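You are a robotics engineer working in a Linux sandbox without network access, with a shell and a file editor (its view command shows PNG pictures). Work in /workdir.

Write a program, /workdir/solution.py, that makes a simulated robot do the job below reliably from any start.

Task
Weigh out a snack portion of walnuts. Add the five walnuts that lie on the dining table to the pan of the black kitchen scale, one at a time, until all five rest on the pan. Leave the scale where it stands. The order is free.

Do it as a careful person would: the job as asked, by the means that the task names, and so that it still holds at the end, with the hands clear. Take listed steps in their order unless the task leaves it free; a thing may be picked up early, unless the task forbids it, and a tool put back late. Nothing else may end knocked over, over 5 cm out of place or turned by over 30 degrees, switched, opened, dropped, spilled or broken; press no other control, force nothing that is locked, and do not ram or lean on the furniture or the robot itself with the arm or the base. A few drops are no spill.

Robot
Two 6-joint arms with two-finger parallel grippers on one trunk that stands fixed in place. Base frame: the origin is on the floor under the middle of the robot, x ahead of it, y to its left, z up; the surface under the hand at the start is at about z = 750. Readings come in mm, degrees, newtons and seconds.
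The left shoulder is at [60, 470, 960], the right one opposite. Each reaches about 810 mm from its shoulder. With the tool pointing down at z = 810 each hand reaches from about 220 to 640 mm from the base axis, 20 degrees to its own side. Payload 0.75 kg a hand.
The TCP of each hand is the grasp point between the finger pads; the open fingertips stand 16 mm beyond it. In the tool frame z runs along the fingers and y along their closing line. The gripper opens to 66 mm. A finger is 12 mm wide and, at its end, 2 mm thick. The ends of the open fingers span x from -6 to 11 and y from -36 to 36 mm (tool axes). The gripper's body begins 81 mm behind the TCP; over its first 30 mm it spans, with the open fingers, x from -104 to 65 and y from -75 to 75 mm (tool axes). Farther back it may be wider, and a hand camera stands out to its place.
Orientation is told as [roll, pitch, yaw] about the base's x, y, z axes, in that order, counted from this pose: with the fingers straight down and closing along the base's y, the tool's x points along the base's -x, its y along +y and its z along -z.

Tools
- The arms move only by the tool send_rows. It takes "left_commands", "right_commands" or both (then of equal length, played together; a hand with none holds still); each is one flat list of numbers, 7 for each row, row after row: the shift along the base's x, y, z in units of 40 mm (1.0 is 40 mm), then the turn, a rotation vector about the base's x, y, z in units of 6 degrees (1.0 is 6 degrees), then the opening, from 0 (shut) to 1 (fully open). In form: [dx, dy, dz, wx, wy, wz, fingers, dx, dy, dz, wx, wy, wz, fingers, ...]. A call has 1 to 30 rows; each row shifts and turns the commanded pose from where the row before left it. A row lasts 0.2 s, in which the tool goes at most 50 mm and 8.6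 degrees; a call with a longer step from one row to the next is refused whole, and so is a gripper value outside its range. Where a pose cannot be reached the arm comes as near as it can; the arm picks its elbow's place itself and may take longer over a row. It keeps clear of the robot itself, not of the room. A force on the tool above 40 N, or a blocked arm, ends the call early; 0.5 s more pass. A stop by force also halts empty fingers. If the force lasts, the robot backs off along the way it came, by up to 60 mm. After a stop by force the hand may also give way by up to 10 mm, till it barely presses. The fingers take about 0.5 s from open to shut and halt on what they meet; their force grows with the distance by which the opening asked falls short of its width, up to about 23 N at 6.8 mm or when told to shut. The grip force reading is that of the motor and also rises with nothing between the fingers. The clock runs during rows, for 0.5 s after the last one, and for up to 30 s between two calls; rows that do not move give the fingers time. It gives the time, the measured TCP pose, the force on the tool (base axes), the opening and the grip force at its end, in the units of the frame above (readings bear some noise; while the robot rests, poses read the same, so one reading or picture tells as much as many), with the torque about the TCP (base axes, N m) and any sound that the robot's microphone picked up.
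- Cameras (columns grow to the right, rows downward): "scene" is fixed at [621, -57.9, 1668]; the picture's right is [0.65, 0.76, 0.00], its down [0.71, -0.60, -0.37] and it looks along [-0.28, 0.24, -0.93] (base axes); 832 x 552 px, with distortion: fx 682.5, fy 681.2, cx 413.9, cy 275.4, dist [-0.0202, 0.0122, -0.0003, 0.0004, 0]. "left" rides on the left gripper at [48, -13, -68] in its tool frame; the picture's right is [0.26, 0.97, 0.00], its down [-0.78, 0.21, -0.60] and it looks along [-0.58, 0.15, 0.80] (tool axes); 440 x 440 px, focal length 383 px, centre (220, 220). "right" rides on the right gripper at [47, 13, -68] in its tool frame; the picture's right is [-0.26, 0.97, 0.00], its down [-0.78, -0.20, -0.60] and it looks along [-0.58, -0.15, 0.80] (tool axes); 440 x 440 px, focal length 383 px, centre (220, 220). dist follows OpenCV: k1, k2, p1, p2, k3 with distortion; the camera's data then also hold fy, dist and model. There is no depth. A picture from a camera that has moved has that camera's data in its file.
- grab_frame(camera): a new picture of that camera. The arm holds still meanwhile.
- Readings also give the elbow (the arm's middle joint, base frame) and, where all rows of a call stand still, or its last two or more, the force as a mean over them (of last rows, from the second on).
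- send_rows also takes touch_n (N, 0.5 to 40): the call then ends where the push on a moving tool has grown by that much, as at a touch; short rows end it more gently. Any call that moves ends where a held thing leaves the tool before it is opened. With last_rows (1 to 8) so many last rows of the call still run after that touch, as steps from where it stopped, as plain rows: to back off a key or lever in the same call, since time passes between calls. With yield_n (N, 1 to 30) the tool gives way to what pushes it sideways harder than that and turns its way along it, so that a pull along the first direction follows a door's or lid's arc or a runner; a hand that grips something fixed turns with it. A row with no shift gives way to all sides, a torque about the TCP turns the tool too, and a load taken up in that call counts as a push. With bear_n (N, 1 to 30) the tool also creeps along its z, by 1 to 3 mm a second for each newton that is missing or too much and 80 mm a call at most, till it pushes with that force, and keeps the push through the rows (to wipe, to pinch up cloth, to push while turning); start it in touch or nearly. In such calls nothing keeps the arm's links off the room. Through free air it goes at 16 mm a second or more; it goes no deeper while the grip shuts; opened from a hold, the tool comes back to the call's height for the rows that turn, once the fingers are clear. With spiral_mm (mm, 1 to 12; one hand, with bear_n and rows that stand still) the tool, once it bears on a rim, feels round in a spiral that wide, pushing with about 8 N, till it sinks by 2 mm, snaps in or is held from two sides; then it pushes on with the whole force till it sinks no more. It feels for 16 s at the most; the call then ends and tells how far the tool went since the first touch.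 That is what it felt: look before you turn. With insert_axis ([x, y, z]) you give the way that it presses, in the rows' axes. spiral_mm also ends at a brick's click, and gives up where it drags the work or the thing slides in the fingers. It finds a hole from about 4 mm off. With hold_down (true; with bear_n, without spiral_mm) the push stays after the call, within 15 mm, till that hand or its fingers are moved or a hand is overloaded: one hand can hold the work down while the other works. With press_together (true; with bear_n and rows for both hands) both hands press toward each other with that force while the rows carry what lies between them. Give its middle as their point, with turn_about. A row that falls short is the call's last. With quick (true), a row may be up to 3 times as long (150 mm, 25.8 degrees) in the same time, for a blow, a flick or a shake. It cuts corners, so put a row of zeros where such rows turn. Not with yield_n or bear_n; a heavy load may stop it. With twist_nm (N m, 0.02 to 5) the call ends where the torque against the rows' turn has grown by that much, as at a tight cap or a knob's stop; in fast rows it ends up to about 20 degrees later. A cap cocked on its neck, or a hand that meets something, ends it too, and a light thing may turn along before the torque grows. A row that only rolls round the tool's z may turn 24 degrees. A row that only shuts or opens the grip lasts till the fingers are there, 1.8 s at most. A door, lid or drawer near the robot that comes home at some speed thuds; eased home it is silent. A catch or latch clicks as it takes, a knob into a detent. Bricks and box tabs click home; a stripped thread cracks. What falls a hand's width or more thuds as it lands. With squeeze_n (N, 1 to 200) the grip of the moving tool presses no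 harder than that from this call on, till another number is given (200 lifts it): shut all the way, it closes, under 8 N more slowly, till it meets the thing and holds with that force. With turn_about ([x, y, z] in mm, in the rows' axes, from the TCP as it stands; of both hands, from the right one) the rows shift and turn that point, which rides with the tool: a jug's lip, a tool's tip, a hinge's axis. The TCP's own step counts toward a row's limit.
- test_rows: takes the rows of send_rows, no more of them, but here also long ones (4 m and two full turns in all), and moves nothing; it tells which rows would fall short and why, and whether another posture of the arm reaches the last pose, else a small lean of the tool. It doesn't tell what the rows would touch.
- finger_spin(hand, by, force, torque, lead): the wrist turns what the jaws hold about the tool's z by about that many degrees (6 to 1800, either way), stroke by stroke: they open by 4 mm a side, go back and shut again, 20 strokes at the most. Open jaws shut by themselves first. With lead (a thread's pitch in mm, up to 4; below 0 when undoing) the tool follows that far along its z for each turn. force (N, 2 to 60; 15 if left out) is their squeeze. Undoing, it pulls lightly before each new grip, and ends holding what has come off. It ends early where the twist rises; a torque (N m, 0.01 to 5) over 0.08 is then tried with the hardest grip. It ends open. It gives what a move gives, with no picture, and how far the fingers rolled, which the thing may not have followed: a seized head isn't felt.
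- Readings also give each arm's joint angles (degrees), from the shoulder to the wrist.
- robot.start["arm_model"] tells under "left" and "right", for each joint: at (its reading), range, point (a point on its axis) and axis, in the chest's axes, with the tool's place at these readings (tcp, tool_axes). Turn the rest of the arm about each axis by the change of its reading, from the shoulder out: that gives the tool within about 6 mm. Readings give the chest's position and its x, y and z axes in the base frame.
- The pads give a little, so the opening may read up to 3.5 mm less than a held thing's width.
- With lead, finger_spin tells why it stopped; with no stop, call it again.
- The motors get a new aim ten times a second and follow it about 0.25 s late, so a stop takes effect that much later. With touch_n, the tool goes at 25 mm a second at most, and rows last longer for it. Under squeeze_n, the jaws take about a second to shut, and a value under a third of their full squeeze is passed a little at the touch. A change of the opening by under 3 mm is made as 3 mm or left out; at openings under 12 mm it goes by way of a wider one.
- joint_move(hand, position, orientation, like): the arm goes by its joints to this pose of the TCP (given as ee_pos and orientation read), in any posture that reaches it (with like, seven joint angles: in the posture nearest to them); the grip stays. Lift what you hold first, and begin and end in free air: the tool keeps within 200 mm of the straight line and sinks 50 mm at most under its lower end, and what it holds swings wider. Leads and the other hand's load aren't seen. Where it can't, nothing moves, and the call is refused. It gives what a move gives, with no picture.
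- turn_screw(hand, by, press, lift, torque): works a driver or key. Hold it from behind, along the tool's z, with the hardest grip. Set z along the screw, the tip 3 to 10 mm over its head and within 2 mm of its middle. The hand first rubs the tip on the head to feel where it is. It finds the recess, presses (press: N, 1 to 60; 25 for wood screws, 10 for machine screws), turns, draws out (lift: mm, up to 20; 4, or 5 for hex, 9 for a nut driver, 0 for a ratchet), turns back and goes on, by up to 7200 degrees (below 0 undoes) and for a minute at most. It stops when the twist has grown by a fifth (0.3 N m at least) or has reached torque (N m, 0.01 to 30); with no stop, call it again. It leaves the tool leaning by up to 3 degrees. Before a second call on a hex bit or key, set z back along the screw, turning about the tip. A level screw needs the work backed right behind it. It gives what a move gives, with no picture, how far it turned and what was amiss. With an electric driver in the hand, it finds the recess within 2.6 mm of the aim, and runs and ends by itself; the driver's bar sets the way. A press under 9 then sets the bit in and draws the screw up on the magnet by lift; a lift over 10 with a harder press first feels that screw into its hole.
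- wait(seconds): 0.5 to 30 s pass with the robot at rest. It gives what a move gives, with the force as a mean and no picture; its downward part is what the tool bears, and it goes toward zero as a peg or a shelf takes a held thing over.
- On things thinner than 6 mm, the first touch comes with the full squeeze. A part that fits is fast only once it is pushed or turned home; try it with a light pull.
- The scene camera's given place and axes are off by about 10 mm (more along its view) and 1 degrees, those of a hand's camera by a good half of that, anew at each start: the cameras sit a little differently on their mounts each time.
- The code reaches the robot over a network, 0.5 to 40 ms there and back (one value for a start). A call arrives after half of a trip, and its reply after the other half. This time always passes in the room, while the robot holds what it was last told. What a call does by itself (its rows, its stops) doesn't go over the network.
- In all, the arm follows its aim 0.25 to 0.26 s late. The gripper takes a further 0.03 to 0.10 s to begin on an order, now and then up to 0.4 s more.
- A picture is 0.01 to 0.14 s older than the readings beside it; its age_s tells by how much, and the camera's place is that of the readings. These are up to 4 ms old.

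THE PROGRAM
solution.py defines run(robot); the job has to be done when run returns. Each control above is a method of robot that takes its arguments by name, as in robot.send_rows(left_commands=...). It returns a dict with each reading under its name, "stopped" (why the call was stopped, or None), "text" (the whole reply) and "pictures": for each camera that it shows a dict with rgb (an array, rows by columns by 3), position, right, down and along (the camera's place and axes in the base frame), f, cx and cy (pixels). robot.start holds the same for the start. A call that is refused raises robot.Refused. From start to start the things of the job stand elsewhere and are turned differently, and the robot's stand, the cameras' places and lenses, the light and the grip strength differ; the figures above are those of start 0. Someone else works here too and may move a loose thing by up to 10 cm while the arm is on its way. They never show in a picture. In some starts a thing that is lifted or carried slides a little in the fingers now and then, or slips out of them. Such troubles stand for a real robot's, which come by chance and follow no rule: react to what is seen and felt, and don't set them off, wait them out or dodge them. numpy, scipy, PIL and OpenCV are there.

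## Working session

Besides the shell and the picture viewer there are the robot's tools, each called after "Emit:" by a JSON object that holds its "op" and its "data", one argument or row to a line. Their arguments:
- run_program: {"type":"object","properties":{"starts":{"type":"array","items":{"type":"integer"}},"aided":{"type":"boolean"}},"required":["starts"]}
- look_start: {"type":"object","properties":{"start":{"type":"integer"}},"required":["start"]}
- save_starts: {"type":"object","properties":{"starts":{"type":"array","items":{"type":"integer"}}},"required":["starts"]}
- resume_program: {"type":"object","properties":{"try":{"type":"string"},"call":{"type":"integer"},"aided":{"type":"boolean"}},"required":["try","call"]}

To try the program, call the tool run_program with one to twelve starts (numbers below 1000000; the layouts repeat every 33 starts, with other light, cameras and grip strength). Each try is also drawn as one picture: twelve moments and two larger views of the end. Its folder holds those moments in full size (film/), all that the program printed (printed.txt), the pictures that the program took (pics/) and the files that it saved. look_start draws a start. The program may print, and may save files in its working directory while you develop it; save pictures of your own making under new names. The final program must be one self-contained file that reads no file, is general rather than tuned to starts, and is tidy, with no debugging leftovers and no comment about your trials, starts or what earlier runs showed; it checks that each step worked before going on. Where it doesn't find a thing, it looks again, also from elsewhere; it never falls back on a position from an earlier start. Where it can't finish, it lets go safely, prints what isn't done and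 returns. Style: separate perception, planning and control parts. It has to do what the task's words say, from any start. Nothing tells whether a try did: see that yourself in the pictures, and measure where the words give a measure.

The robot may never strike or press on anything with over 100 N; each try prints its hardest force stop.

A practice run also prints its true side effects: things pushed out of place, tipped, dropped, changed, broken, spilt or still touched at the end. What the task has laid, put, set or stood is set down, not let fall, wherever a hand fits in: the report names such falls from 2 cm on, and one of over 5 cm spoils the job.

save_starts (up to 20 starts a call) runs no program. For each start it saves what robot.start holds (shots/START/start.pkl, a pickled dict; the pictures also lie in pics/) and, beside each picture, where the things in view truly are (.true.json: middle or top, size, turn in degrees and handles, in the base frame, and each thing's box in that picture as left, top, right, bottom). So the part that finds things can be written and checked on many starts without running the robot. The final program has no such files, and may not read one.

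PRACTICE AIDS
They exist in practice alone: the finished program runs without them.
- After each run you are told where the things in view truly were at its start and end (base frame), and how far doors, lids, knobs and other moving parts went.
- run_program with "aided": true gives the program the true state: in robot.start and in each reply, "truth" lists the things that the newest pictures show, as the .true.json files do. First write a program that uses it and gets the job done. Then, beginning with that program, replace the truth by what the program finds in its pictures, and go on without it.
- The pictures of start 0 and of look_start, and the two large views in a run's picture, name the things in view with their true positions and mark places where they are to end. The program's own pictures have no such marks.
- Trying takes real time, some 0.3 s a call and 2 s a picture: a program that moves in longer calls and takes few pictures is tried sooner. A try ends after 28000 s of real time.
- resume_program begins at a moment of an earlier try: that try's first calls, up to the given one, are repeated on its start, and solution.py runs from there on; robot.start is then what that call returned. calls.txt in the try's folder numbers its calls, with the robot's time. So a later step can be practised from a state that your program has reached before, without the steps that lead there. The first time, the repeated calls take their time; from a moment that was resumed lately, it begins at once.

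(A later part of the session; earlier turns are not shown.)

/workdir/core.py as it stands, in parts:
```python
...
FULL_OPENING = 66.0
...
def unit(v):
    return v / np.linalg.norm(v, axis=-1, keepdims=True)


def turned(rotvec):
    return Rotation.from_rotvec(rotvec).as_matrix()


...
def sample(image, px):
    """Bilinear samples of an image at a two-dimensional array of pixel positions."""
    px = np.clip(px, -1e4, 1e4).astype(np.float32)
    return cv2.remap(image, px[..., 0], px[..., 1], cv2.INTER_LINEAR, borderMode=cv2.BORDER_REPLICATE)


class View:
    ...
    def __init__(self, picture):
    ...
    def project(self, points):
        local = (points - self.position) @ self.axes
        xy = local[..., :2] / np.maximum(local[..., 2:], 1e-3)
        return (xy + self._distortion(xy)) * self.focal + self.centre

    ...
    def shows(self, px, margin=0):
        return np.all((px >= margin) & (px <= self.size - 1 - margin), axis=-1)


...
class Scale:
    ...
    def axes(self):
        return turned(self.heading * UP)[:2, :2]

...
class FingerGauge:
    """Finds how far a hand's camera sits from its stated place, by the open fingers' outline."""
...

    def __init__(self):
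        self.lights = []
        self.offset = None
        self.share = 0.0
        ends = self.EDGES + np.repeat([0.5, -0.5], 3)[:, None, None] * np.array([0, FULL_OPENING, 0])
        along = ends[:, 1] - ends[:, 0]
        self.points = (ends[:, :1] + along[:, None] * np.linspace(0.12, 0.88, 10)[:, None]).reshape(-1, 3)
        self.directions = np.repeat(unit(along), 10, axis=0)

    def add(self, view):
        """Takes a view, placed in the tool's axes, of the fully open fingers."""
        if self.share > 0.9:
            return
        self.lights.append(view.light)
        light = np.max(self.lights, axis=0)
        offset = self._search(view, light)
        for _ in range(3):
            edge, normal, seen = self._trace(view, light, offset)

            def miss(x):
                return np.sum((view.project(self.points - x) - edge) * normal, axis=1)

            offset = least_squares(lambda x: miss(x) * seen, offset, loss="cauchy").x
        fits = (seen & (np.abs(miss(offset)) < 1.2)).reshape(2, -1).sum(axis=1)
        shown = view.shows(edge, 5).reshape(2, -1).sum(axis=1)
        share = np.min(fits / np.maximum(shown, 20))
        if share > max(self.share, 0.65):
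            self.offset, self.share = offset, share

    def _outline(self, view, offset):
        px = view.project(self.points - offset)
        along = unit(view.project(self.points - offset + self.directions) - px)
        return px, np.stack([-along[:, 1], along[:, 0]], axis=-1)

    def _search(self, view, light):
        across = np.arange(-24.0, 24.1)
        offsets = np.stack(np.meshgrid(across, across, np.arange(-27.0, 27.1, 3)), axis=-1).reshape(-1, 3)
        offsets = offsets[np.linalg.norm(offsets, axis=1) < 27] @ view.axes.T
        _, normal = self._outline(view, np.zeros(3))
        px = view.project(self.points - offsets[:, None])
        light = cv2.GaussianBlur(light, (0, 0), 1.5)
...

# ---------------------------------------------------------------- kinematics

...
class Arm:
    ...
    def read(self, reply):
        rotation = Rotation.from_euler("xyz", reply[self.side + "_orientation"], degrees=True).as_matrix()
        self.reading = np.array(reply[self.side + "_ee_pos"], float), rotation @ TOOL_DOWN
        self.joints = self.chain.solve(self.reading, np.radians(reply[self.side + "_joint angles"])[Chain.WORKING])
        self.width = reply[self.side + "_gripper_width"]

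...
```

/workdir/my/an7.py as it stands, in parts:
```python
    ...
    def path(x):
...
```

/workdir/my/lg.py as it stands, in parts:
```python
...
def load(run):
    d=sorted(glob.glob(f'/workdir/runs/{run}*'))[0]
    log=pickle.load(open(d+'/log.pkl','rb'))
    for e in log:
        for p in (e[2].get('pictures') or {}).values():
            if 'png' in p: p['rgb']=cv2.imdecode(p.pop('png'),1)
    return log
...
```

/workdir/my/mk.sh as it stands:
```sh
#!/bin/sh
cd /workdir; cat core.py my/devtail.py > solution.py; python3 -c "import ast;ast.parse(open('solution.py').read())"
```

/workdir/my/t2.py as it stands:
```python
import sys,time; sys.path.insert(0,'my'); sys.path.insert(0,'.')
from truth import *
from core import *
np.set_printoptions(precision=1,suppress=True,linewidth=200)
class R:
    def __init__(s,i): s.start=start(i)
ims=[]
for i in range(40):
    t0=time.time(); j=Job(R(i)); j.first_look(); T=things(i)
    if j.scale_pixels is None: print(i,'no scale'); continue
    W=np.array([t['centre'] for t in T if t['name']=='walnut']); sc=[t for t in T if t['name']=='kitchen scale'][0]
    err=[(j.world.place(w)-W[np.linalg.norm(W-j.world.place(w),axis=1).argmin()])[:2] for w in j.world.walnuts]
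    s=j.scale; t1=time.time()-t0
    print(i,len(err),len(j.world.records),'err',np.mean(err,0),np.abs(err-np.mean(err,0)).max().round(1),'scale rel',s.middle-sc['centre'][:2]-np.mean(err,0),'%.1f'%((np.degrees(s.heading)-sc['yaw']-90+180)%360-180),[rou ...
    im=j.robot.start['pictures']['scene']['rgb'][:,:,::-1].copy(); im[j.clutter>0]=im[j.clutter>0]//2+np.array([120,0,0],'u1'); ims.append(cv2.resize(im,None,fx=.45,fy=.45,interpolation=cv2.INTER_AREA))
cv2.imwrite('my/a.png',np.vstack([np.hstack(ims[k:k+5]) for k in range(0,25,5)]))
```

```bash
cd /workdir; cat > my/t6.py <<'E'
import sys,time; sys.path.insert(0,'my'); sys.path.insert(0,'.')
from truth import *; from core import *
np.set_printoptions(precision=2,suppress=True,linewidth=200)
D=pickle.load(open('my/gauge.pkl','rb'))
g=FingerGauge()
allm={'left':[],'right':[]}; X=[]
for i,side,v,o,edge,normal,ok in D:
    def miss(x): return np.sum((v.project(g.points@turned(x[3:]/100).T-x[:3])-edge)*normal,axis=1)
    x=least_squares(lambda x:np.append(miss(x)*ok,x[3:]/1.2),np.append(o,[0,0,0]),loss='cauchy').x
    m=miss(x); fit=(ok&(np.abs(m)<1.2)).reshape(6,10).sum(1)
    med=np.array([np.median(a[b]) if b.sum()>3 else np.nan for a,b in zip(m.reshape(6,10),ok.reshape(6,10))])
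    allm[side].append(np.where(ok,m,np.nan)); X.append(x)
    print(i,side,x[:3]-o,np.degrees(x[3:]/100)@v.axes,fit,med)
for s in allm: print(s,'\n',np.nanmedian(allm[s],0).reshape(6,10))
print(np.mean(X,0),np.std(X,0))
E
python3 my/t6.py | tail -60
```

```text
17 right [ 0.1  -0.05  0.09] [ 0.11 -0.14  0.25] [ 2 10 10  9 10 10] [  nan  0.09 -0.04  0.16 -0.09  0.13]
18 left [-0.02 -0.04 -0.01] [ 0.25 -0.07  0.04] [10 10 10  0 10 10] [-0.01  0.03  0.     nan -0.01 -0.01]
18 right [-0.02  0.03  0.01] [ 0.07  0.08 -0.03] [ 2 10  5 10 10 10] [  nan  0.22 -0.06  0.09  0.    0.  ]
19 left [-0.04  0.01 -0.03] [-0.01  0.03 -0.15] [ 2 10 10  5 10 10] [  nan  0.06 -0.15  0.02  0.08 -0.1 ]
19 right [ 0.05 -0.04  0.  ] [ 0.13 -0.15  0.08] [ 1 10  6  3 10 10] [  nan  0.03 -0.11 -0.08  0.08 -0.07]
20 left [0.25 0.24 0.26] [ 0.29  0.62 -0.55] [ 6 10 10  6 10 10] [ 0.09  0.02 -0.03  0.01 -0.02  0.04]
20 right [-0.1  -0.06  0.28] [0.03 0.14 0.06] [ 2  0  0 10 10 10] [  nan   nan   nan  0.05 -0.02  0.07]
21 left [ 0.01  0.02 -0.  ] [ 0.    0.05 -0.04] [ 2 10 10  0 10 10] [  nan  0.02 -0.03   nan -0.05  0.05]
21 right [-0.24 -0.   -0.08] [ 0.09  0.1  -0.38] [ 0  9  7  9 10 10] [  nan -0.07  0.06  0.05 -0.08  0.09]
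22 left [-0.06  0.17 -0.66] [-0.66  0.21 -0.85] [ 8 10 10 10 10 10] [-0.05  0.01  0.04 -0.03  0.07 -0.09]
22 right [-0.04  0.08  0.08] [-0.18  0.29  0.04] [ 5 10 10  8 10 10] [-0.1  -0.02  0.01  0.13 -0.13  0.19]
23 left [0.14 0.11 0.04] [ 0.03  0.35 -0.22] [ 5 10 10  0 10 10] [-0.06  0.06 -0.11   nan  0.02 -0.11]
23 right [ 0.02 -0.03 -0.02] [ 0.04 -0.12  0.08] [ 0 10  8  0 10 10] [ nan 0.01 0.11  nan 0.04 0.01]
24 left [-0.12  0.1  -0.04] [-0.39  0.25 -0.55] [ 7 10  8 10 10 10] [-0.02 -0.03  0.06  0.05  0.03  0.04]
24 right [-0.27  0.07  0.05] [-0.18  0.44 -0.31] [ 2  7  0  6 10 10] [-0.24 -0.06   nan  0.18 -0.07  0.17]
25 left [-0.01  0.08 -0.06] [-0.1   0.2  -0.23] [ 6 10 10  7 10  9] [-0.11  0.05 -0.08 -0.09  0.05 -0.15]
25 right [-0.45  0.44 -1.25] [ 0.32  0.6  -1.28] [ 0  9  8 10 10 10] [  nan -0.09  0.1  -0.01 -0.03  0.09]
26 left [ 0.13  0.09 -0.1 ] [0.   0.33 0.22] [ 3 10 10  5 10 10] [-0.02 -0.02  0.1   0.11 -0.04  0.  ]
26 right [-0.14 -0.24 -0.34] [-0.12 -0.58 -0.45] [ 1  6  0  0 10 10] [  nan -0.08   nan   nan -0.08  0.02]
27 left [-0.57  0.07  0.03] [-0.02  0.56 -0.86] [ 3 10 10  6 10 10] [  nan -0.01 -0.01 -0.02  0.06 -0.06]
27 right [-0.23 -0.28 -0.18] [-0.24 -0.44 -0.61] [ 0 10  6  2 10 10] [  nan -0.13  0.06  1.31 -0.04  0.02]
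28 left [ 0.02  0.1  -0.07] [ 0.32  0.33 -0.19] [ 7 10 10  9 10 10] [ 0.05  0.02  0.1   0.02 -0.09  0.07]
28 right [-0.35 -0.16 -0.1 ] [-0.14 -0.08 -0.48] [ 1 10  0  0 10 10] [  nan -0.04   nan   nan  0.05 -0.1 ]
29 left [ 0.18 -0.23  0.09] [ 0.98 -0.37 -0.43] [ 8 10 10  4 10 10] [-0.01 -0.01  0.   -0.16  0.06 -0.12]
29 right [ 0.5   0.   -0.04] [ 0.22 -0.5   0.52] [ 1 10  0 10 10 10] [  nan  0.01   nan -0.06  0.    0.05]
30 left [-0.04 -0.09  0.06] [-0.01 -0.29 -0.01] [ 6 10  8  4 10 10] [-0.1   0.05 -0.08 -0.12  0.18 -0.04]
30 right [ 0.02 -0.09 -0.28] [-0.18 -0.41 -0.38] [ 6 10 10  7 10 10] [ 0.04 -0.11  0.1   0.01 -0.08  0.03]
31 left [ 0.01 -0.01  0.01] [-0.1  -0.02  0.18] [ 6 10  7  8 10 10] [-0.11  0.07 -0.15 -0.    0.03 -0.04]
31 right [ 0.61 -0.03 -0.06] [ 0.16  0.38 -0.82] [ 7 10  9  1 10 10] [-0.07  0.05 -0.1    nan  0.02 -0.01]
32 left [0.14 0.09 0.06] [ 0.4   0.33 -0.29] [ 5 10 10  1 10 10] [-0.13  0.03 -0.18   nan  0.07 -0.05]
32 right [-0.02  0.03  0.07] [-0.32  0.17  0.12] [ 0 10 10  3 10 10] [  nan -0.1   0.07  0.03  0.04 -0.  ]
33 left [-0.01 -0.04  0.04] [-0.25 -0.17  0.07] [ 2 10 10  5 10 10] [  nan -0.08  0.02 -0.02  0.08 -0.07]
33 right [-0.26  0.03 -0.05] [-0.1   0.27 -0.53] [ 5 10  8  2 10 10] [-0.11  0.11 -0.11   nan -0.   -0.  ]
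34 left [ 0.01  0.   -0.03] [0.34 0.1  0.15] [ 8 10 10  6 10 10] [ 0.    0.08 -0.02 -0.09  0.15 -0.08]
34 right [ 0.07 -0.01  0.03] [ 0.33 -0.11  0.06] [ 0 10  9  6 10 10] [  nan  0.01 -0.05 -0.08  0.06  0.03]
35 left [0.13 0.01 0.88] [ 0.03 -0.5  -0.87] [ 0 10 10  0 10 10] [ 3.2  -0.17  0.29   nan  0.03  0.08]
35 right [-0.03  0.01  0.  ] [ 0.19 -0.   -0.  ] [ 1  6  0  1 10 10] [-0.96  0.11   nan   nan -0.04  0.13]
36 left [0.36 0.08 0.14] [-0.03  0.36 -0.56] [ 9 10 10  0 10 10] [-0.02  0.07 -0.12   nan  0.02 -0.07]
36 right [-0.02  0.06  0.06] [-0.03  0.21 -0.31] [ 6  9  4  4 10 10] [-0.05  0.02  0.02  0.16 -0.05  0.1 ]
37 left [0.18 0.18 0.31] [ 0.06  0.33 -0.51] [ 8 10 10  5 10 10] [-0.04 -0.04  0.02  0.05 -0.03 -0.01]
37 right [ 0.03 -1.27 -0.48] [-0.72 -2.9  -0.85] [ 1  9  0 10 10  6] [ 0.81 -0.     nan -0.21  0.22 -1.01]
38 left [0.5  0.69 1.22] [ 0.42  1.03 -1.04] [ 3 10 10  0  3  9] [-0.42  0.08 -0.11   nan   nan -0.02]
38 right [0.05 0.04 0.07] [0.44 0.03 0.1 ] [ 1 10 10 10 10 10] [  nan  0.01  0.03  0.06 -0.15  0.17]
39 left [0.16 0.07 0.37] [ 0.1   0.01 -0.61] [ 9 10 10  8 10 10] [ 0.1  -0.09  0.1   0.05  0.    0.02]
39 right [ 0.16 -0.71  0.81] [ 0.12 -1.01  0.59] [ 1  7  0  6 10 10] [  nan  0.05   nan -0.51  0.2  -0.49]
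left 
 [[ 0.09  0.1   0.13  0.06  0.07 -0.05 -0.03 -0.1  -0.05 -0.18]
 [ 0.09  0.03  0.08  0.05 -0.   -0.    0.01 -0.03 -0.07 -0.01]
 [-0.08 -0.03 -0.02 -0.04  0.01 -0.   -0.02  0.04 -0.03 -0.03]
 [ 0.02 -0.01 -0.09  0.06 -0.05  0.    0.01  0.03 -0.05 -0.03]
 [-0.07  0.02  0.03 -0.01 -0.01  0.02  0.05  0.1   0.07  0.07]
 [ 0.03  0.01  0.04  0.04 -0.01 -0.06 -0.04 -0.08 -0.03 -0.06]]
right 
 [[ 1.67  0.83 -0.2  -0.02 -0.05 -0.05 -0.12 -0.09  0.01 -0.05]
 [ 0.21  0.16  0.15  0.09  0.02  0.02 -0.07 -0.15 -0.18 -0.19]
 [-0.01 -0.02 -0.06 -0.13 -0.07  0.01 -0.02  0.01 -0.01  0.06]
 [-0.03 -0.19 -0.04 -0.02 -0.    0.13  0.15  0.14  0.14  0.15]
 [ 0.05  0.01  0.01  0.05  0.   -0.01 -0.03 -0.03  0.01 -0.11]
 [ 0.05 -0.03  0.04  0.02  0.    0.04 -0.04  0.04 -0.05  0.04]]
[ 0.58  0.93 -1.26  0.37  0.13 -0.28] [4.82 4.17 6.53 1.06 0.43 0.94]
```

```bash
cd /workdir; python3 - <<'E'
s=open('core.py').read()
a=s.index('    def __init__(self):\n        self.lights = []')
b=s.index('# ---------------------------------------------------------------- kinematics')
s=s[:a]+'''    def __init__(self):
        self.brightest = -np.inf
        self.offset = None
        self.share = 0.0
        ends = self.EDGES + np.repeat([0.5, -0.5], 3)[:, None, None] * np.array([0, FULL_OPENING, 0])
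        along = ends[:, 1] - ends[:, 0]
        self.points = (ends[:, :1] + along[:, None] * np.linspace(0.12, 0.88, 10)[:, None]).reshape(-1, 3)
        self.directions = np.repeat(unit(along), 10, axis=0)

    def add(self, view):
        """Takes a view, placed in the tool's axes, of the fully open fingers.

        The dark fingers stay put in every view, so each pixel's brightest value shows their outline best.
        """
        if self.share > 0.9:
            return
        self.brightest = np.maximum(self.brightest, view.light)
        for light in (view.light, self.brightest):
            offset, share = self._fit(view, light)
            if share > max(self.share, 0.7):
                self.offset, self.share = offset, share

    def _fit(self, view, light):
        """The camera's offset, and the share of the worse finger's outline that agrees with it."""
        mount = np.append(self._search(view, light), np.zeros(3))
        for _ in range(3):
            edge, normal, seen = self._trace(view, light, mount)

            def miss(x):
                return np.sum((view.project(self._placed(x)) - edge) * normal, axis=1)

            mount = least_squares(lambda x: np.append(miss(x) * seen, x[3:] / 0.7), mount, loss="cauchy").x
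        fits = (seen & (np.abs(miss(mount)) < 0.8)).reshape(2, -1).sum(axis=1)
        shown = view.shows(edge, 5).reshape(2, -1).sum(axis=1)
        return mount[:3], np.min(fits / np.maximum(shown, 20))

    def _placed(self, mount):
        """The outline's points for a camera that is shifted (mm) and turned (degrees) on its mount."""
        return self.points @ turned(np.radians(mount[3:])).T - mount[:3]

    def _outline(self, view, mount):
        px = view.project(self._placed(mount))
        along = unit(view.project(self._placed(mount) + self.directions) - px)
        return px, np.stack([-along[:, 1], along[:, 0]], axis=-1)

    def _search(self, view, light):
        across = np.arange(-24.0, 24.1)
        offsets = np.stack(np.meshgrid(across, across, np.arange(-27.0, 27.1, 3)), axis=-1).reshape(-1, 3)
        offsets = offsets[np.linalg.norm(offsets, axis=1) < 27] @ view.axes.T
        _, normal = self._outline(view, np.zeros(6))
        px = view.project(self.points[::2] - offsets[:, None])
        light = cv2.GaussianBlur(light, (0, 0), 1.5)
        step = np.clip(sample(light, px + 4 * normal[::2]) - sample(light, px - 4 * normal[::2]), -0.3, 0.5)
        return offsets[np.sum(step * view.shows(px, 4), axis=1).argmax()]

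    def _trace(self, view, light, mount):
        px, normal = self._outline(view, mount)
        steps = np.arange(-6, 6.1, 0.25)
        profile = np.exp(sample(light, px[:, None] + normal[:, None] * steps[:, None]))
        best = (profile[:, 6:] - profile[:, :-6]).argmax(axis=1)
        rows = np.arange(len(px))
        seen = (profile[rows, best + 6] > 1.15 * profile[rows, best]) & view.shows(px, 5)
        return px + normal * steps[best + 3, None], normal, seen


'''+s[b:]
open('core.py','w').write(s)
E
python3 my/t2.py | cut -c1-150; my/mk.sh
```

```text
0 5 9 err [-5.2 -2.7] 4.0 scale rel [-1.3  1.9] -0.2 [np.float64(0.85), 0.0] 1.8s
1 5 9 err [ 6.  -3.1] 3.1 scale rel [-1.1  0.6] -0.2 [np.float64(0.8), np.float64(0.78)] 1.8s
2 5 9 err [-8.9  3.5] 6.0 scale rel [-4.4  1. ] -0.0 [np.float64(0.97), 0.0] 1.8s
3 5 10 err [-5.6  4.2] 2.7 scale rel [-0.7  1.6] 0.0 [np.float64(1.0), 0.0] 1.8s
4 5 9 err [-8.6  3.1] 2.8 scale rel [-0.3  0.1] 0.9 [0.0, 0.0] 1.8s
5 5 9 err [-11.1  -0.8] 4.0 scale rel [-2.3  1.5] -0.7 [np.float64(0.81), 0.0] 1.8s
6 5 9 err [ -0.6 -13.4] 4.0 scale rel [ 1.5 -0. ] -0.5 [np.float64(0.93), np.float64(0.93)] 1.8s
7 5 9 err [0.2 1. ] 1.9 scale rel [-0.5  0. ] -0.2 [0.0, 0.0] 1.7s
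8 5 10 err [-4.4 -4.9] 3.4 scale rel [1.2 1.8] 0.7 [0.0, 0.0] 1.7s
9 5 9 err [-1.3  3.1] 1.2 scale rel [ 1.  -0.8] -0.1 [np.float64(0.89), 0.0] 1.8s
10 5 10 err [0.3 2.1] 3.3 scale rel [-3.  -0.2] -1.3 [np.float64(1.0), 0.0] 1.6s
11 5 9 err [-3.   5.7] 2.7 scale rel [1.1 0.9] -0.2 [np.float64(0.75), 0.0] 1.5s
12 5 9 err [ 0.2 -1.1] 2.3 scale rel [ 1.1 -1.4] -0.7 [np.float64(0.92), 0.0] 1.7s
13 5 10 err [  4.  -13.5] 2.2 scale rel [-0.2  0.7] 0.8 [np.float64(0.83), 0.0] 1.4s
14 5 9 err [-4.  -2.2] 3.6 scale rel [-0.7  0.2] -0.1 [0.0, np.float64(0.77)] 1.5s
15 5 10 err [ 5.1 -6. ] 1.9 scale rel [1.5 0.4] -0.5 [np.float64(0.88), 0.0] 1.5s
16 5 9 err [7.4 1.3] 3.4 scale rel [ 1.7 -0.5] 0.2 [np.float64(0.8), 0.0] 1.5s
17 5 8 err [-17.7  -8.2] 8.6 scale rel [ 1.9 -1.7] -0.4 [0.0, np.float64(0.81)] 1.5s
18 5 9 err [-8.8  1.7] 3.0 scale rel [-1.2  0.7] -0.0 [np.float64(0.74), 0.0] 1.6s
19 5 9 err [-2.6 -0.4] 2.9 scale rel [ 1.3 -0.5] 0.2 [np.float64(0.92), np.float64(0.85)] 1.8s
20 5 9 err [-4.2  5.3] 5.8 scale rel [-0.5  1.8] 0.1 [np.float64(0.89), 0.0] 1.8s
21 5 10 err [2.4 6.4] 1.5 scale rel [-0.4  0.3] -0.2 [np.float64(0.74), 0.0] 1.9s
22 5 8 err [-11.5   6. ] 2.8 scale rel [-0.1  0.7] 0.3 [np.float64(1.0), np.float64(0.86)] 1.9s
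23 5 9 err [-3.6  0. ] 3.0 scale rel [1.7 1.4] 0.5 [0.0, 0.0] 1.8s
24 5 9 err [0.2 0.9] 0.6 scale rel [0.5 0.1] -0.2 [np.float64(0.83), 0.0] 1.8s
25 5 10 err [-5.1  1. ] 2.6 scale rel [ 0.8 -0.1] -0.8 [np.float64(0.93), np.float64(0.88)] 1.8s
26 5 9 err [-1.1 -0.7] 0.8 scale rel [0.1 1. ] -0.0 [np.float64(0.8), 0.0] 1.8s
27 5 10 err [-3.6 -1.4] 2.2 scale rel [0.8 1.9] 0.9 [np.float64(0.9), np.float64(0.83)] 1.8s
28 5 9 err [-3.  -1.7] 1.9 scale rel [0.3 0.1] -0.6 [np.float64(0.96), 0.0] 1.8s
29 5 7 err [-20.2  15.5] 2.2 scale rel [3. 1.] 0.6 [np.float64(0.93), 0.0] 1.9s
30 5 9 err [7.4 0. ] 2.2 scale rel [-0.2  0.8] -0.2 [np.float64(0.89), np.float64(0.87)] 1.8s
31 5 9 err [-2.5 -2.6] 2.8 scale rel [ 1.5 -0.1] 0.1 [0.0, np.float64(0.96)] 1.8s
32 5 10 err [ 0.4 -5.8] 1.3 scale rel [ 1.6 -0.1] -0.1 [np.float64(0.84), 0.0] 1.8s
33 5 9 err [-5.1  0.8] 7.7 scale rel [4.6 1.3] 0.9 [np.float64(0.73), np.float64(0.75)] 1.9s
34 5 9 err [-2.9  2.2] 1.6 scale rel [1.4 1.1] 0.3 [np.float64(0.93), np.float64(0.7)] 1.9s
35 5 9 err [-1.6 -1.5] 2.9 scale rel [1.2 2. ] 0.4 [np.float64(0.74), 0.0] 1.9s
36 5 10 err [0.8 3.5] 1.4 scale rel [0.4 1.2] -0.1 [np.float64(0.74), 0.0] 1.7s
37 5 10 err [-12.9   3.3] 5.0 scale rel [ 0.3 -0.2] 0.9 [np.float64(1.0), 0.0] 2.0s
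38 5 9 err [0.2 2.9] 5.5 scale rel [1.  0.6] 1.2 [np.float64(0.8), np.float64(0.72)] 1.9s
39 5 10 err [ 1.7 -4.6] 2.5 scale rel [0.4 1.6] -0.5 [np.float64(0.93), 0.0] 1.9s
```

Emit:
{"op": "run_program", "data": {
  "starts": [0,1,2,3,9,22],
  "aided": true
}}

```text
start 0: the program ran to its end; ended at 267 s after 151 calls; force stops 0; side effects: none; picture: runs/006_start0/film.png
truly, at the start (base frame, mm): walnut middle [415.0, -47.0, 761.0], turned 171.0 degrees; kitchen scale pan top [518.0, 150.0, 768.0], turned -90.0 degrees; walnut middle [496.0, -45.0, 761.0], turned 117.0 degrees; walnut middle [657.0, 308.0, 761.0], turned 56.0 degrees; walnut middle [464.0, 337.0, 761.0], turned 32.0 degrees; walnut middle [387.0, 305.0, 761.0], turned -109.0 degrees; kitchen scale middle [500.0, 150.0, 759.0], turned -90.0 degrees; kitchen scale tare button middle [414.0, 95.0, 769.0], slid to -0.0 (shut 0.0, open 2.0); mug middle [612.0, -104.0, 798.0], turned -50.0 degrees; lunch box lid middle [780.0, 348.0, 804.0], turned to -0.0 degrees (shut 0.0, open 130.0); lunch box middle [780.0, 350.0, 775.0], turned 0.0 degrees; salt shaker middle [750.0, 150.0, 794.0], turned -90.0 degrees
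truly, at the end (base frame, mm): walnut middle [477.0, 190.0, 779.0], turned -168.0 degrees; kitchen scale pan top [518.0, 150.0, 768.0], turned -90.0 degrees; walnut middle [478.0, 111.0, 779.0], turned 127.0 degrees; walnut middle [516.0, 150.0, 779.0], turned 22.0 degrees; walnut middle [552.0, 191.0, 779.0], turned 5.0 degrees; walnut middle [556.0, 113.0, 779.0], turned -118.0 degrees
truly, parts that move: kitchen scale tare button slides from 0 (shut) to 2 (open) mm: -0 at the start, -0 to -0 on the way, -0 at the end; lunch box lid turns from 0 (shut) to 130 (open) degrees: -0 at the start, -0 to -0 on the way, -0 at the end
[4 t=9] left walnut [490.1 -44.9 761. ] lean 30 slot [-20. -38.] cost 10 gauge [([-2.4, 10.9, -1.3], 0.85), (None, 0.0)]
[38 t=68] left walnut [416.6 -39.6 761. ] lean 15 slot [-20.  38.] cost 3 gauge [([-1.7, 10.7, -1.4], 0.9), (None, 0.0)]
[68 t=123] left walnut [654.5 312.4 761. ] lean 20 slot [18.  0.] cost 5 gauge [([-1.7, 10.7, -1.4], 0.9), (None, 0.0)]
[96 t=171] left walnut [463.5 339.9 761. ] lean 0 slot [56. 38.] cost 0 gauge [([-1.7, 10.7, -1.4], 0.9), (None, 0.0)]
[125 t=219] left walnut [387.2 308.6 761. ] lean 5 slot [ 56. -38.] cost 2 gauge [([-1.7, 10.7, -1.4], 0.9), (None, 0.0)]
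5 of 5 walnuts rest on the pan.
calls 152 time 267.0

start 1: the program ran to its end; ended at 269 s after 150 calls; force stops 0; side effects: none; picture: runs/006_start1/film.png
truly, at the start (base frame, mm): walnut middle [409.0, -68.0, 761.0], turned 37.0 degrees; kitchen scale pan top [518.0, 100.0, 768.0], turned -90.0 degrees; walnut middle [534.0, -28.0, 761.0], turned -169.0 degrees; walnut middle [589.0, 290.0, 761.0], turned -61.0 degrees; walnut middle [500.0, 254.0, 761.0], turned -155.0 degrees; walnut middle [337.0, 273.0, 761.0], turned -168.0 degrees; kitchen scale middle [500.0, 100.0, 759.0], turned -90.0 degrees; kitchen scale tare button middle [414.0, 45.0, 769.0], slid to -0.0 (shut 0.0, open 2.0); lunch box lid middle [780.0, 298.0, 804.0], turned to -0.0 degrees (shut 0.0, open 130.0); mug middle [612.0, -154.0, 798.0], turned -50.0 degrees; salt shaker middle [750.0, 100.0, 794.0], turned -90.0 degrees; lunch box middle [780.0, 300.0, 775.0], turned 0.0 degrees
truly, at the end (base frame, mm): walnut middle [476.0, 136.0, 779.0], turned 57.0 degrees; kitchen scale pan top [518.0, 100.0, 768.0], turned -90.0 degrees; walnut middle [480.0, 64.0, 779.0], turned -146.0 degrees; walnut middle [552.0, 141.0, 779.0], turned -76.0 degrees; walnut middle [517.0, 99.0, 779.0], turned -167.0 degrees; walnut middle [556.0, 60.0, 779.0], turned -173.0 degrees
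truly, parts that move: kitchen scale tare button slides from 0 (shut) to 2 (open) mm: -0 at the start, -0 to -0 on the way, -0 at the end; lunch box lid turns from 0 (shut) to 130 (open) degrees: -0 at the start, -0 to -0 on the way, -0 at the end
[5 t=11] right walnut [538.2 -30.2 761. ] lean 25 slot [-20. -38.] cost 14 gauge [([-4.6, 0.7, 6.7], 0.8), ([-3.5, -3.0, 7.1], 0.78)]
[35 t=66] left walnut [414.4 -71.3 761. ] lean 20 slot [-20.  38.] cost 6 gauge [([-4.6, 0.7, 6.7], 0.8), ([-3.0, -2.8, 7.2], 0.89)]
[64 t=119] left walnut [590.8 288.3 761. ] lean 10 slot [56. 38.] cost 1 gauge [([-4.4, 0.3, 6.7], 1.0), ([-3.0, -2.8, 7.2], 0.89)]
[90 t=164] left walnut [503.1 252.7 761. ] lean 5 slot [18.  0.] cost 2 gauge [([-4.4, 0.3, 6.7], 1.0), ([-3.0, -2.8, 7.2], 0.89)]
[117 t=210] left walnut [343.1 271.8 761. ] lean 5 slot [ 56. -38.] cost 7 gauge [([-4.4, 0.3, 6.7], 1.0), ([-3.0, -2.8, 7.2], 0.89)]
5 of 5 walnuts rest on the pan.
calls 151 time 269.3

start 2: the program ran to its end; ended at 304 s after 165 calls; force stops 0; side effects: none; picture: runs/006_start2/film.png
truly, at the start (base frame, mm): walnut middle [411.0, -102.0, 761.0], turned 125.0 degrees; kitchen scale pan top [518.0, 50.0, 768.0], turned -90.0 degrees; walnut middle [533.0, -100.0, 761.0], turned -122.0 degrees; walnut middle [590.0, 229.0, 761.0], turned -129.0 degrees; walnut middle [461.0, 252.0, 761.0], turned -39.0 degrees; walnut middle [362.0, 190.0, 761.0], turned 86.0 degrees; kitchen scale tare button middle [414.0, -5.0, 769.0], slid to -0.0 (shut 0.0, open 2.0); mug middle [612.0, -204.0, 798.0], turned -50.0 degrees; kitchen scale middle [500.0, 50.0, 759.0], turned -90.0 degrees; lunch box lid middle [780.0, 248.0, 804.0], turned to -0.0 degrees (shut 0.0, open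 130.0); empty seltzer can middle [750.0, -250.0, 811.0], turned -90.0 degrees; lunch box middle [780.0, 250.0, 775.0], turned 0.0 degrees; salt shaker middle [750.0, 50.0, 794.0], turned -90.0 degrees
truly, at the end (base frame, mm): walnut middle [478.0, 83.0, 779.0], turned 138.0 degrees; kitchen scale pan top [518.0, 50.0, 768.0], turned -90.0 degrees; walnut middle [478.0, 12.0, 779.0], turned -66.0 degrees; walnut middle [517.0, 48.0, 779.0], turned -147.0 degrees; walnut middle [552.0, 90.0, 779.0], turned -48.0 degrees; walnut middle [557.0, 9.0, 779.0], turned 86.0 degrees
truly, parts that move: kitchen scale tare button slides from 0 (shut) to 2 (open) mm: -0 at the start, -0 to -0 on the way, -0 at the end; lunch box lid turns from 0 (shut) to 130 (open) degrees: -0 at the start, -0 to -0 on the way, -0 at the end
[6 t=13] right walnut [521.2 -92.1 761. ] lean 15 slot [-20. -38.] cost 6 gauge [([4.4, -2.0, -13.7], 0.97), (None, 0.0)]
[32 t=61] left walnut [ 405.7 -103.6  761. ] lean 30 slot [-20.  38.] cost 10 gauge [([4.4, -2.0, -13.7], 0.97), ([-1.6, 1.8, 3.2], 1.0)]
Trying again: no walnut is between the fingers, which are 0 mm apart.
[51 t=98] left walnut [ 411.5 -112.   761. ] lean 30 slot [-20.  38.] cost 12 gauge [([4.4, -2.0, -13.7], 0.97), ([-1.6, 1.8, 3.2], 1.0)]
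[82 t=155] left walnut [588.6 221.5 761. ] lean 10 slot [18.  0.] cost 3 gauge [([4.4, -2.0, -13.7], 0.97), ([-1.6, 1.8, 3.2], 1.0)]
[111 t=206] left walnut [462.6 249.6 761. ] lean 10 slot [56. 38.] cost 4 gauge [([4.4, -2.0, -13.7], 0.97), ([-1.6, 1.8, 3.2], 1.0)]
[137 t=251] left walnut [363.6 188.7 761. ] lean 10 slot [ 56. -38.] cost 12 gauge [([4.4, -2.0, -13.7], 0.97), ([-1.6, 1.8, 3.2], 1.0)]
5 of 5 walnuts rest on the pan.
calls 166 time 303.8

start 3: the program ran to its end; ended at 276 s after 156 calls; force stops 0; side effects: none; picture: runs/006_start3/film.png
truly, at the start (base frame, mm): walnut middle [442.0, -127.0, 761.0], turned -70.0 degrees; kitchen scale pan top [518.0, 50.0, 768.0], turned -90.0 degrees; walnut middle [485.0, -97.0, 761.0], turned 96.0 degrees; walnut middle [586.0, 241.0, 761.0], turned 178.0 degrees; walnut middle [460.0, 246.0, 761.0], turned -68.0 degrees; walnut middle [422.0, 168.0, 761.0], turned 173.0 degrees; kitchen scale tare button middle [414.0, -5.0, 769.0], slid to -0.0 (shut 0.0, open 2.0); kitchen scale middle [500.0, 50.0, 759.0], turned -90.0 degrees; mug middle [612.0, -204.0, 798.0], turned -50.0 degrees; empty seltzer can middle [750.0, -250.0, 811.0], turned -90.0 degrees; salt shaker middle [750.0, 50.0, 794.0], turned -90.0 degrees
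truly, at the end (base frame, mm): walnut middle [558.0, 13.0, 779.0], turned -52.0 degrees; kitchen scale pan top [518.0, 50.0, 768.0], turned -90.0 degrees; walnut middle [482.0, 12.0, 779.0], turned 103.0 degrees; walnut middle [479.0, 91.0, 779.0], turned 175.0 degrees; walnut middle [557.0, 89.0, 779.0], turned -76.0 degrees; walnut middle [515.0, 52.0, 779.0], turned -159.0 degrees
truly, parts that move: kitchen scale tare button slides from 0 (shut) to 2 (open) mm: -0 at the start, -0 to -0 on the way, -0 at the end; lunch box lid turns from 0 (shut) to 130 (open) degrees: -0 at the start, -0 to -0 on the way, -0 at the end
[5 t=11] right walnut [480.5 -90.9 761. ] lean 10 slot [-20. -38.] cost 5 gauge [([1.9, 2.3, 12.0], 1.0), (None, 0.0)]
[42 t=74] right walnut [ 437.6 -117.8  761. ] lean 20 slot [ 56. -38.] cost 15 gauge [([1.9, 2.3, 12.0], 1.0), ([-2.3, -4.2, 3.3], 0.83)]
[70 t=124] left walnut [575.5 247.5 761. ] lean 0 slot [-20.  38.] cost 0 gauge [([1.9, 2.3, 12.0], 1.0), ([-2.5, -4.2, 3.3], 1.0)]
[101 t=178] left walnut [422.6 170.6 761. ] lean 10 slot [18.  0.] cost 4 gauge [([1.9, 2.3, 12.0], 1.0), ([-2.5, -4.2, 3.3], 1.0)]
[127 t=226] left walnut [461.1 247.9 761. ] lean 10 slot [56. 38.] cost 3 gauge [([1.9, 2.3, 12.0], 1.0), ([-2.5, -4.2, 3.3], 1.0)]
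5 of 5 walnuts rest on the pan.
calls 157 time 276.3

start 9: the program ran to its end; ended at 259 s after 143 calls; force stops 0; side effects: none; picture: runs/006_start9/film.png
truly, at the start (base frame, mm): walnut middle [427.0, -109.0, 761.0], turned -70.0 degrees; kitchen scale pan top [518.0, 100.0, 768.0], turned -90.0 degrees; walnut middle [594.0, -52.0, 761.0], turned 80.0 degrees; walnut middle [650.0, 270.0, 761.0], turned 140.0 degrees; walnut middle [567.0, 243.0, 761.0], turned 91.0 degrees; walnut middle [380.0, 242.0, 761.0], turned 98.0 degrees; kitchen scale tare button middle [414.0, 45.0, 769.0], slid to -0.0 (shut 0.0, open 2.0); kitchen scale middle [500.0, 100.0, 759.0], turned -90.0 degrees; mug middle [612.0, -154.0, 798.0], turned -50.0 degrees; lunch box lid middle [780.0, 298.0, 804.0], turned to -0.0 degrees (shut 0.0, open 130.0); lunch box middle [780.0, 300.0, 775.0], turned 0.0 degrees; salt shaker middle [750.0, 100.0, 794.0], turned -90.0 degrees
truly, at the end (base frame, mm): walnut middle [483.0, 63.0, 779.0], turned -64.0 degrees; kitchen scale pan top [518.0, 100.0, 768.0], turned -90.0 degrees; walnut middle [557.0, 59.0, 779.0], turned 149.0 degrees; walnut middle [478.0, 137.0, 779.0], turned 106.0 degrees; walnut middle [519.0, 99.0, 779.0], turned 61.0 degrees; walnut middle [557.0, 135.0, 779.0], turned 100.0 degrees
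truly, parts that move: kitchen scale tare button slides from 0 (shut) to 2 (open) mm: -0 at the start, -0 to -0 on the way, -0 at the end; lunch box lid turns from 0 (shut) to 130 (open) degrees: -0 at the start, -0 to -0 on the way, -0 at the end
[4 t=11] right walnut [ 427.1 -105.9  761. ] lean 15 slot [-20. -38.] cost 12 gauge [([-1.0, 1.2, 0.5], 0.89), (None, 0.0)]
[36 t=67] right walnut [593.4 -49.  761. ] lean 45 slot [ 56. -38.] cost 43 gauge [([-1.0, 1.2, 0.5], 0.89), ([3.6, 4.0, -8.9], 0.97)]
[62 t=116] left walnut [649.8 274.5 761. ] lean 15 slot [-20.  38.] cost 4 gauge [([-1.0, 1.2, 0.5], 0.89), ([3.6, 4.0, -8.9], 0.97)]
[88 t=163] left walnut [381.3 239.5 761. ] lean 5 slot [56. 38.] cost 1 gauge [([-0.9, 0.8, 0.1], 1.0), ([3.6, 4.0, -8.9], 0.97)]
[118 t=214] left walnut [567.9 238.5 761. ] lean 5 slot [18.  0.] cost 2 gauge [([-0.9, 0.8, 0.1], 1.0), ([3.6, 4.0, -8.9], 0.97)]
5 of 5 walnuts rest on the pan.
calls 144 time 259.0

start 22: the program ran to its end; ended at 252 s after 132 calls; force stops 0; side effects: none; picture: runs/006_start22/film.png
truly, at the start (base frame, mm): walnut middle [247.0, -438.0, 761.0], turned 5.0 degrees; kitchen scale pan top [402.0, -402.0, 768.0], turned -135.0 degrees; walnut middle [341.0, -518.0, 761.0], turned -156.0 degrees; walnut middle [547.0, -377.0, 761.0], turned -10.0 degrees; walnut middle [532.0, -247.0, 761.0], turned -133.0 degrees; walnut middle [384.0, -187.0, 761.0], turned -50.0 degrees; kitchen scale tare button middle [289.0, -367.0, 769.0], slid to -0.0 (shut 0.0, open 2.0); kitchen scale middle [389.0, -389.0, 759.0], turned -135.0 degrees; mug middle [288.0, -648.0, 798.0], turned -95.0 degrees; salt shaker middle [566.0, -566.0, 794.0], turned -135.0 degrees
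truly, at the end (base frame, mm): walnut middle [349.0, -401.0, 779.0], turned -7.0 degrees; kitchen scale pan top [402.0, -401.0, 768.0], turned -135.0 degrees; walnut middle [403.0, -402.0, 779.0], turned -165.0 degrees; walnut middle [404.0, -346.0, 779.0], turned -16.0 degrees; walnut middle [457.0, -401.0, 779.0], turned -148.0 degrees; walnut middle [404.0, -455.0, 779.0], turned -89.0 degrees; mug middle [288.0, -648.0, 798.0], turned -95.0 degrees; empty seltzer can middle [354.0, -778.0, 811.0], turned -135.0 degrees
truly, parts that move: kitchen scale tare button slides from 0 (shut) to 2 (open) mm: -0 at the start, -0 to -0 on the way, -0 at the end; lunch box lid turns from 0 (shut) to 130 (open) degrees: -0 at the start, -0 to -0 on the way, -0 at the end
[4 t=12] right walnut [ 238.1 -432.   761. ] lean 20 slot [-20. -38.] cost 12 gauge [([3.9, -4.2, -3.7], 1.0), ([3.8, 3.9, 0.1], 0.86)]
[29 t=57] right walnut [ 537.1 -381.   761. ] lean 0 slot [-20.  38.] cost 0 gauge [([3.9, -4.2, -3.7], 1.0), ([3.4, 3.6, -0.1], 0.97)]
[58 t=110] right walnut [ 381.6 -190.9  761. ] lean 0 slot [ 56. -38.] cost 0 gauge [([3.9, -4.2, -3.7], 1.0), ([3.4, 3.6, -0.1], 0.97)]
[85 t=163] right walnut [ 528.7 -251.1  761. ] lean 0 slot [56. 38.] cost 0 gauge [([3.9, -4.2, -3.7], 1.0), ([3.4, 3.6, -0.1], 0.97)]
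[109 t=207] right walnut [ 337.  -519.3  761. ] lean 0 slot [18.  0.] cost 1 gauge [([3.9, -4.2, -3.7], 1.0), ([3.4, 3.6, -0.1], 0.97)]
5 of 5 walnuts rest on the pan.
calls 133 time 252.0
```

```bash
cd /workdir; python3 my/lg.py 006_start2/ 31 70 | cut -c1-200
```

```text
Traceback (most recent call last):
  File "/workdir/my/lg.py", line 15, in <module>
    log=load(sys.argv[1]); a,b=int(sys.argv[2]),int(sys.argv[3]); ims=[]
  File "/workdir/my/lg.py", line 4, in load
    log=pickle.load(open(d+'/log.pkl','rb'))
                    ~~~~^^^^^^^^^^^^^^^^^^^
NotADirectoryError: [Errno 20] Not a directory: '/workdir/runs/006_start2/calls.txt/log.pkl'
```

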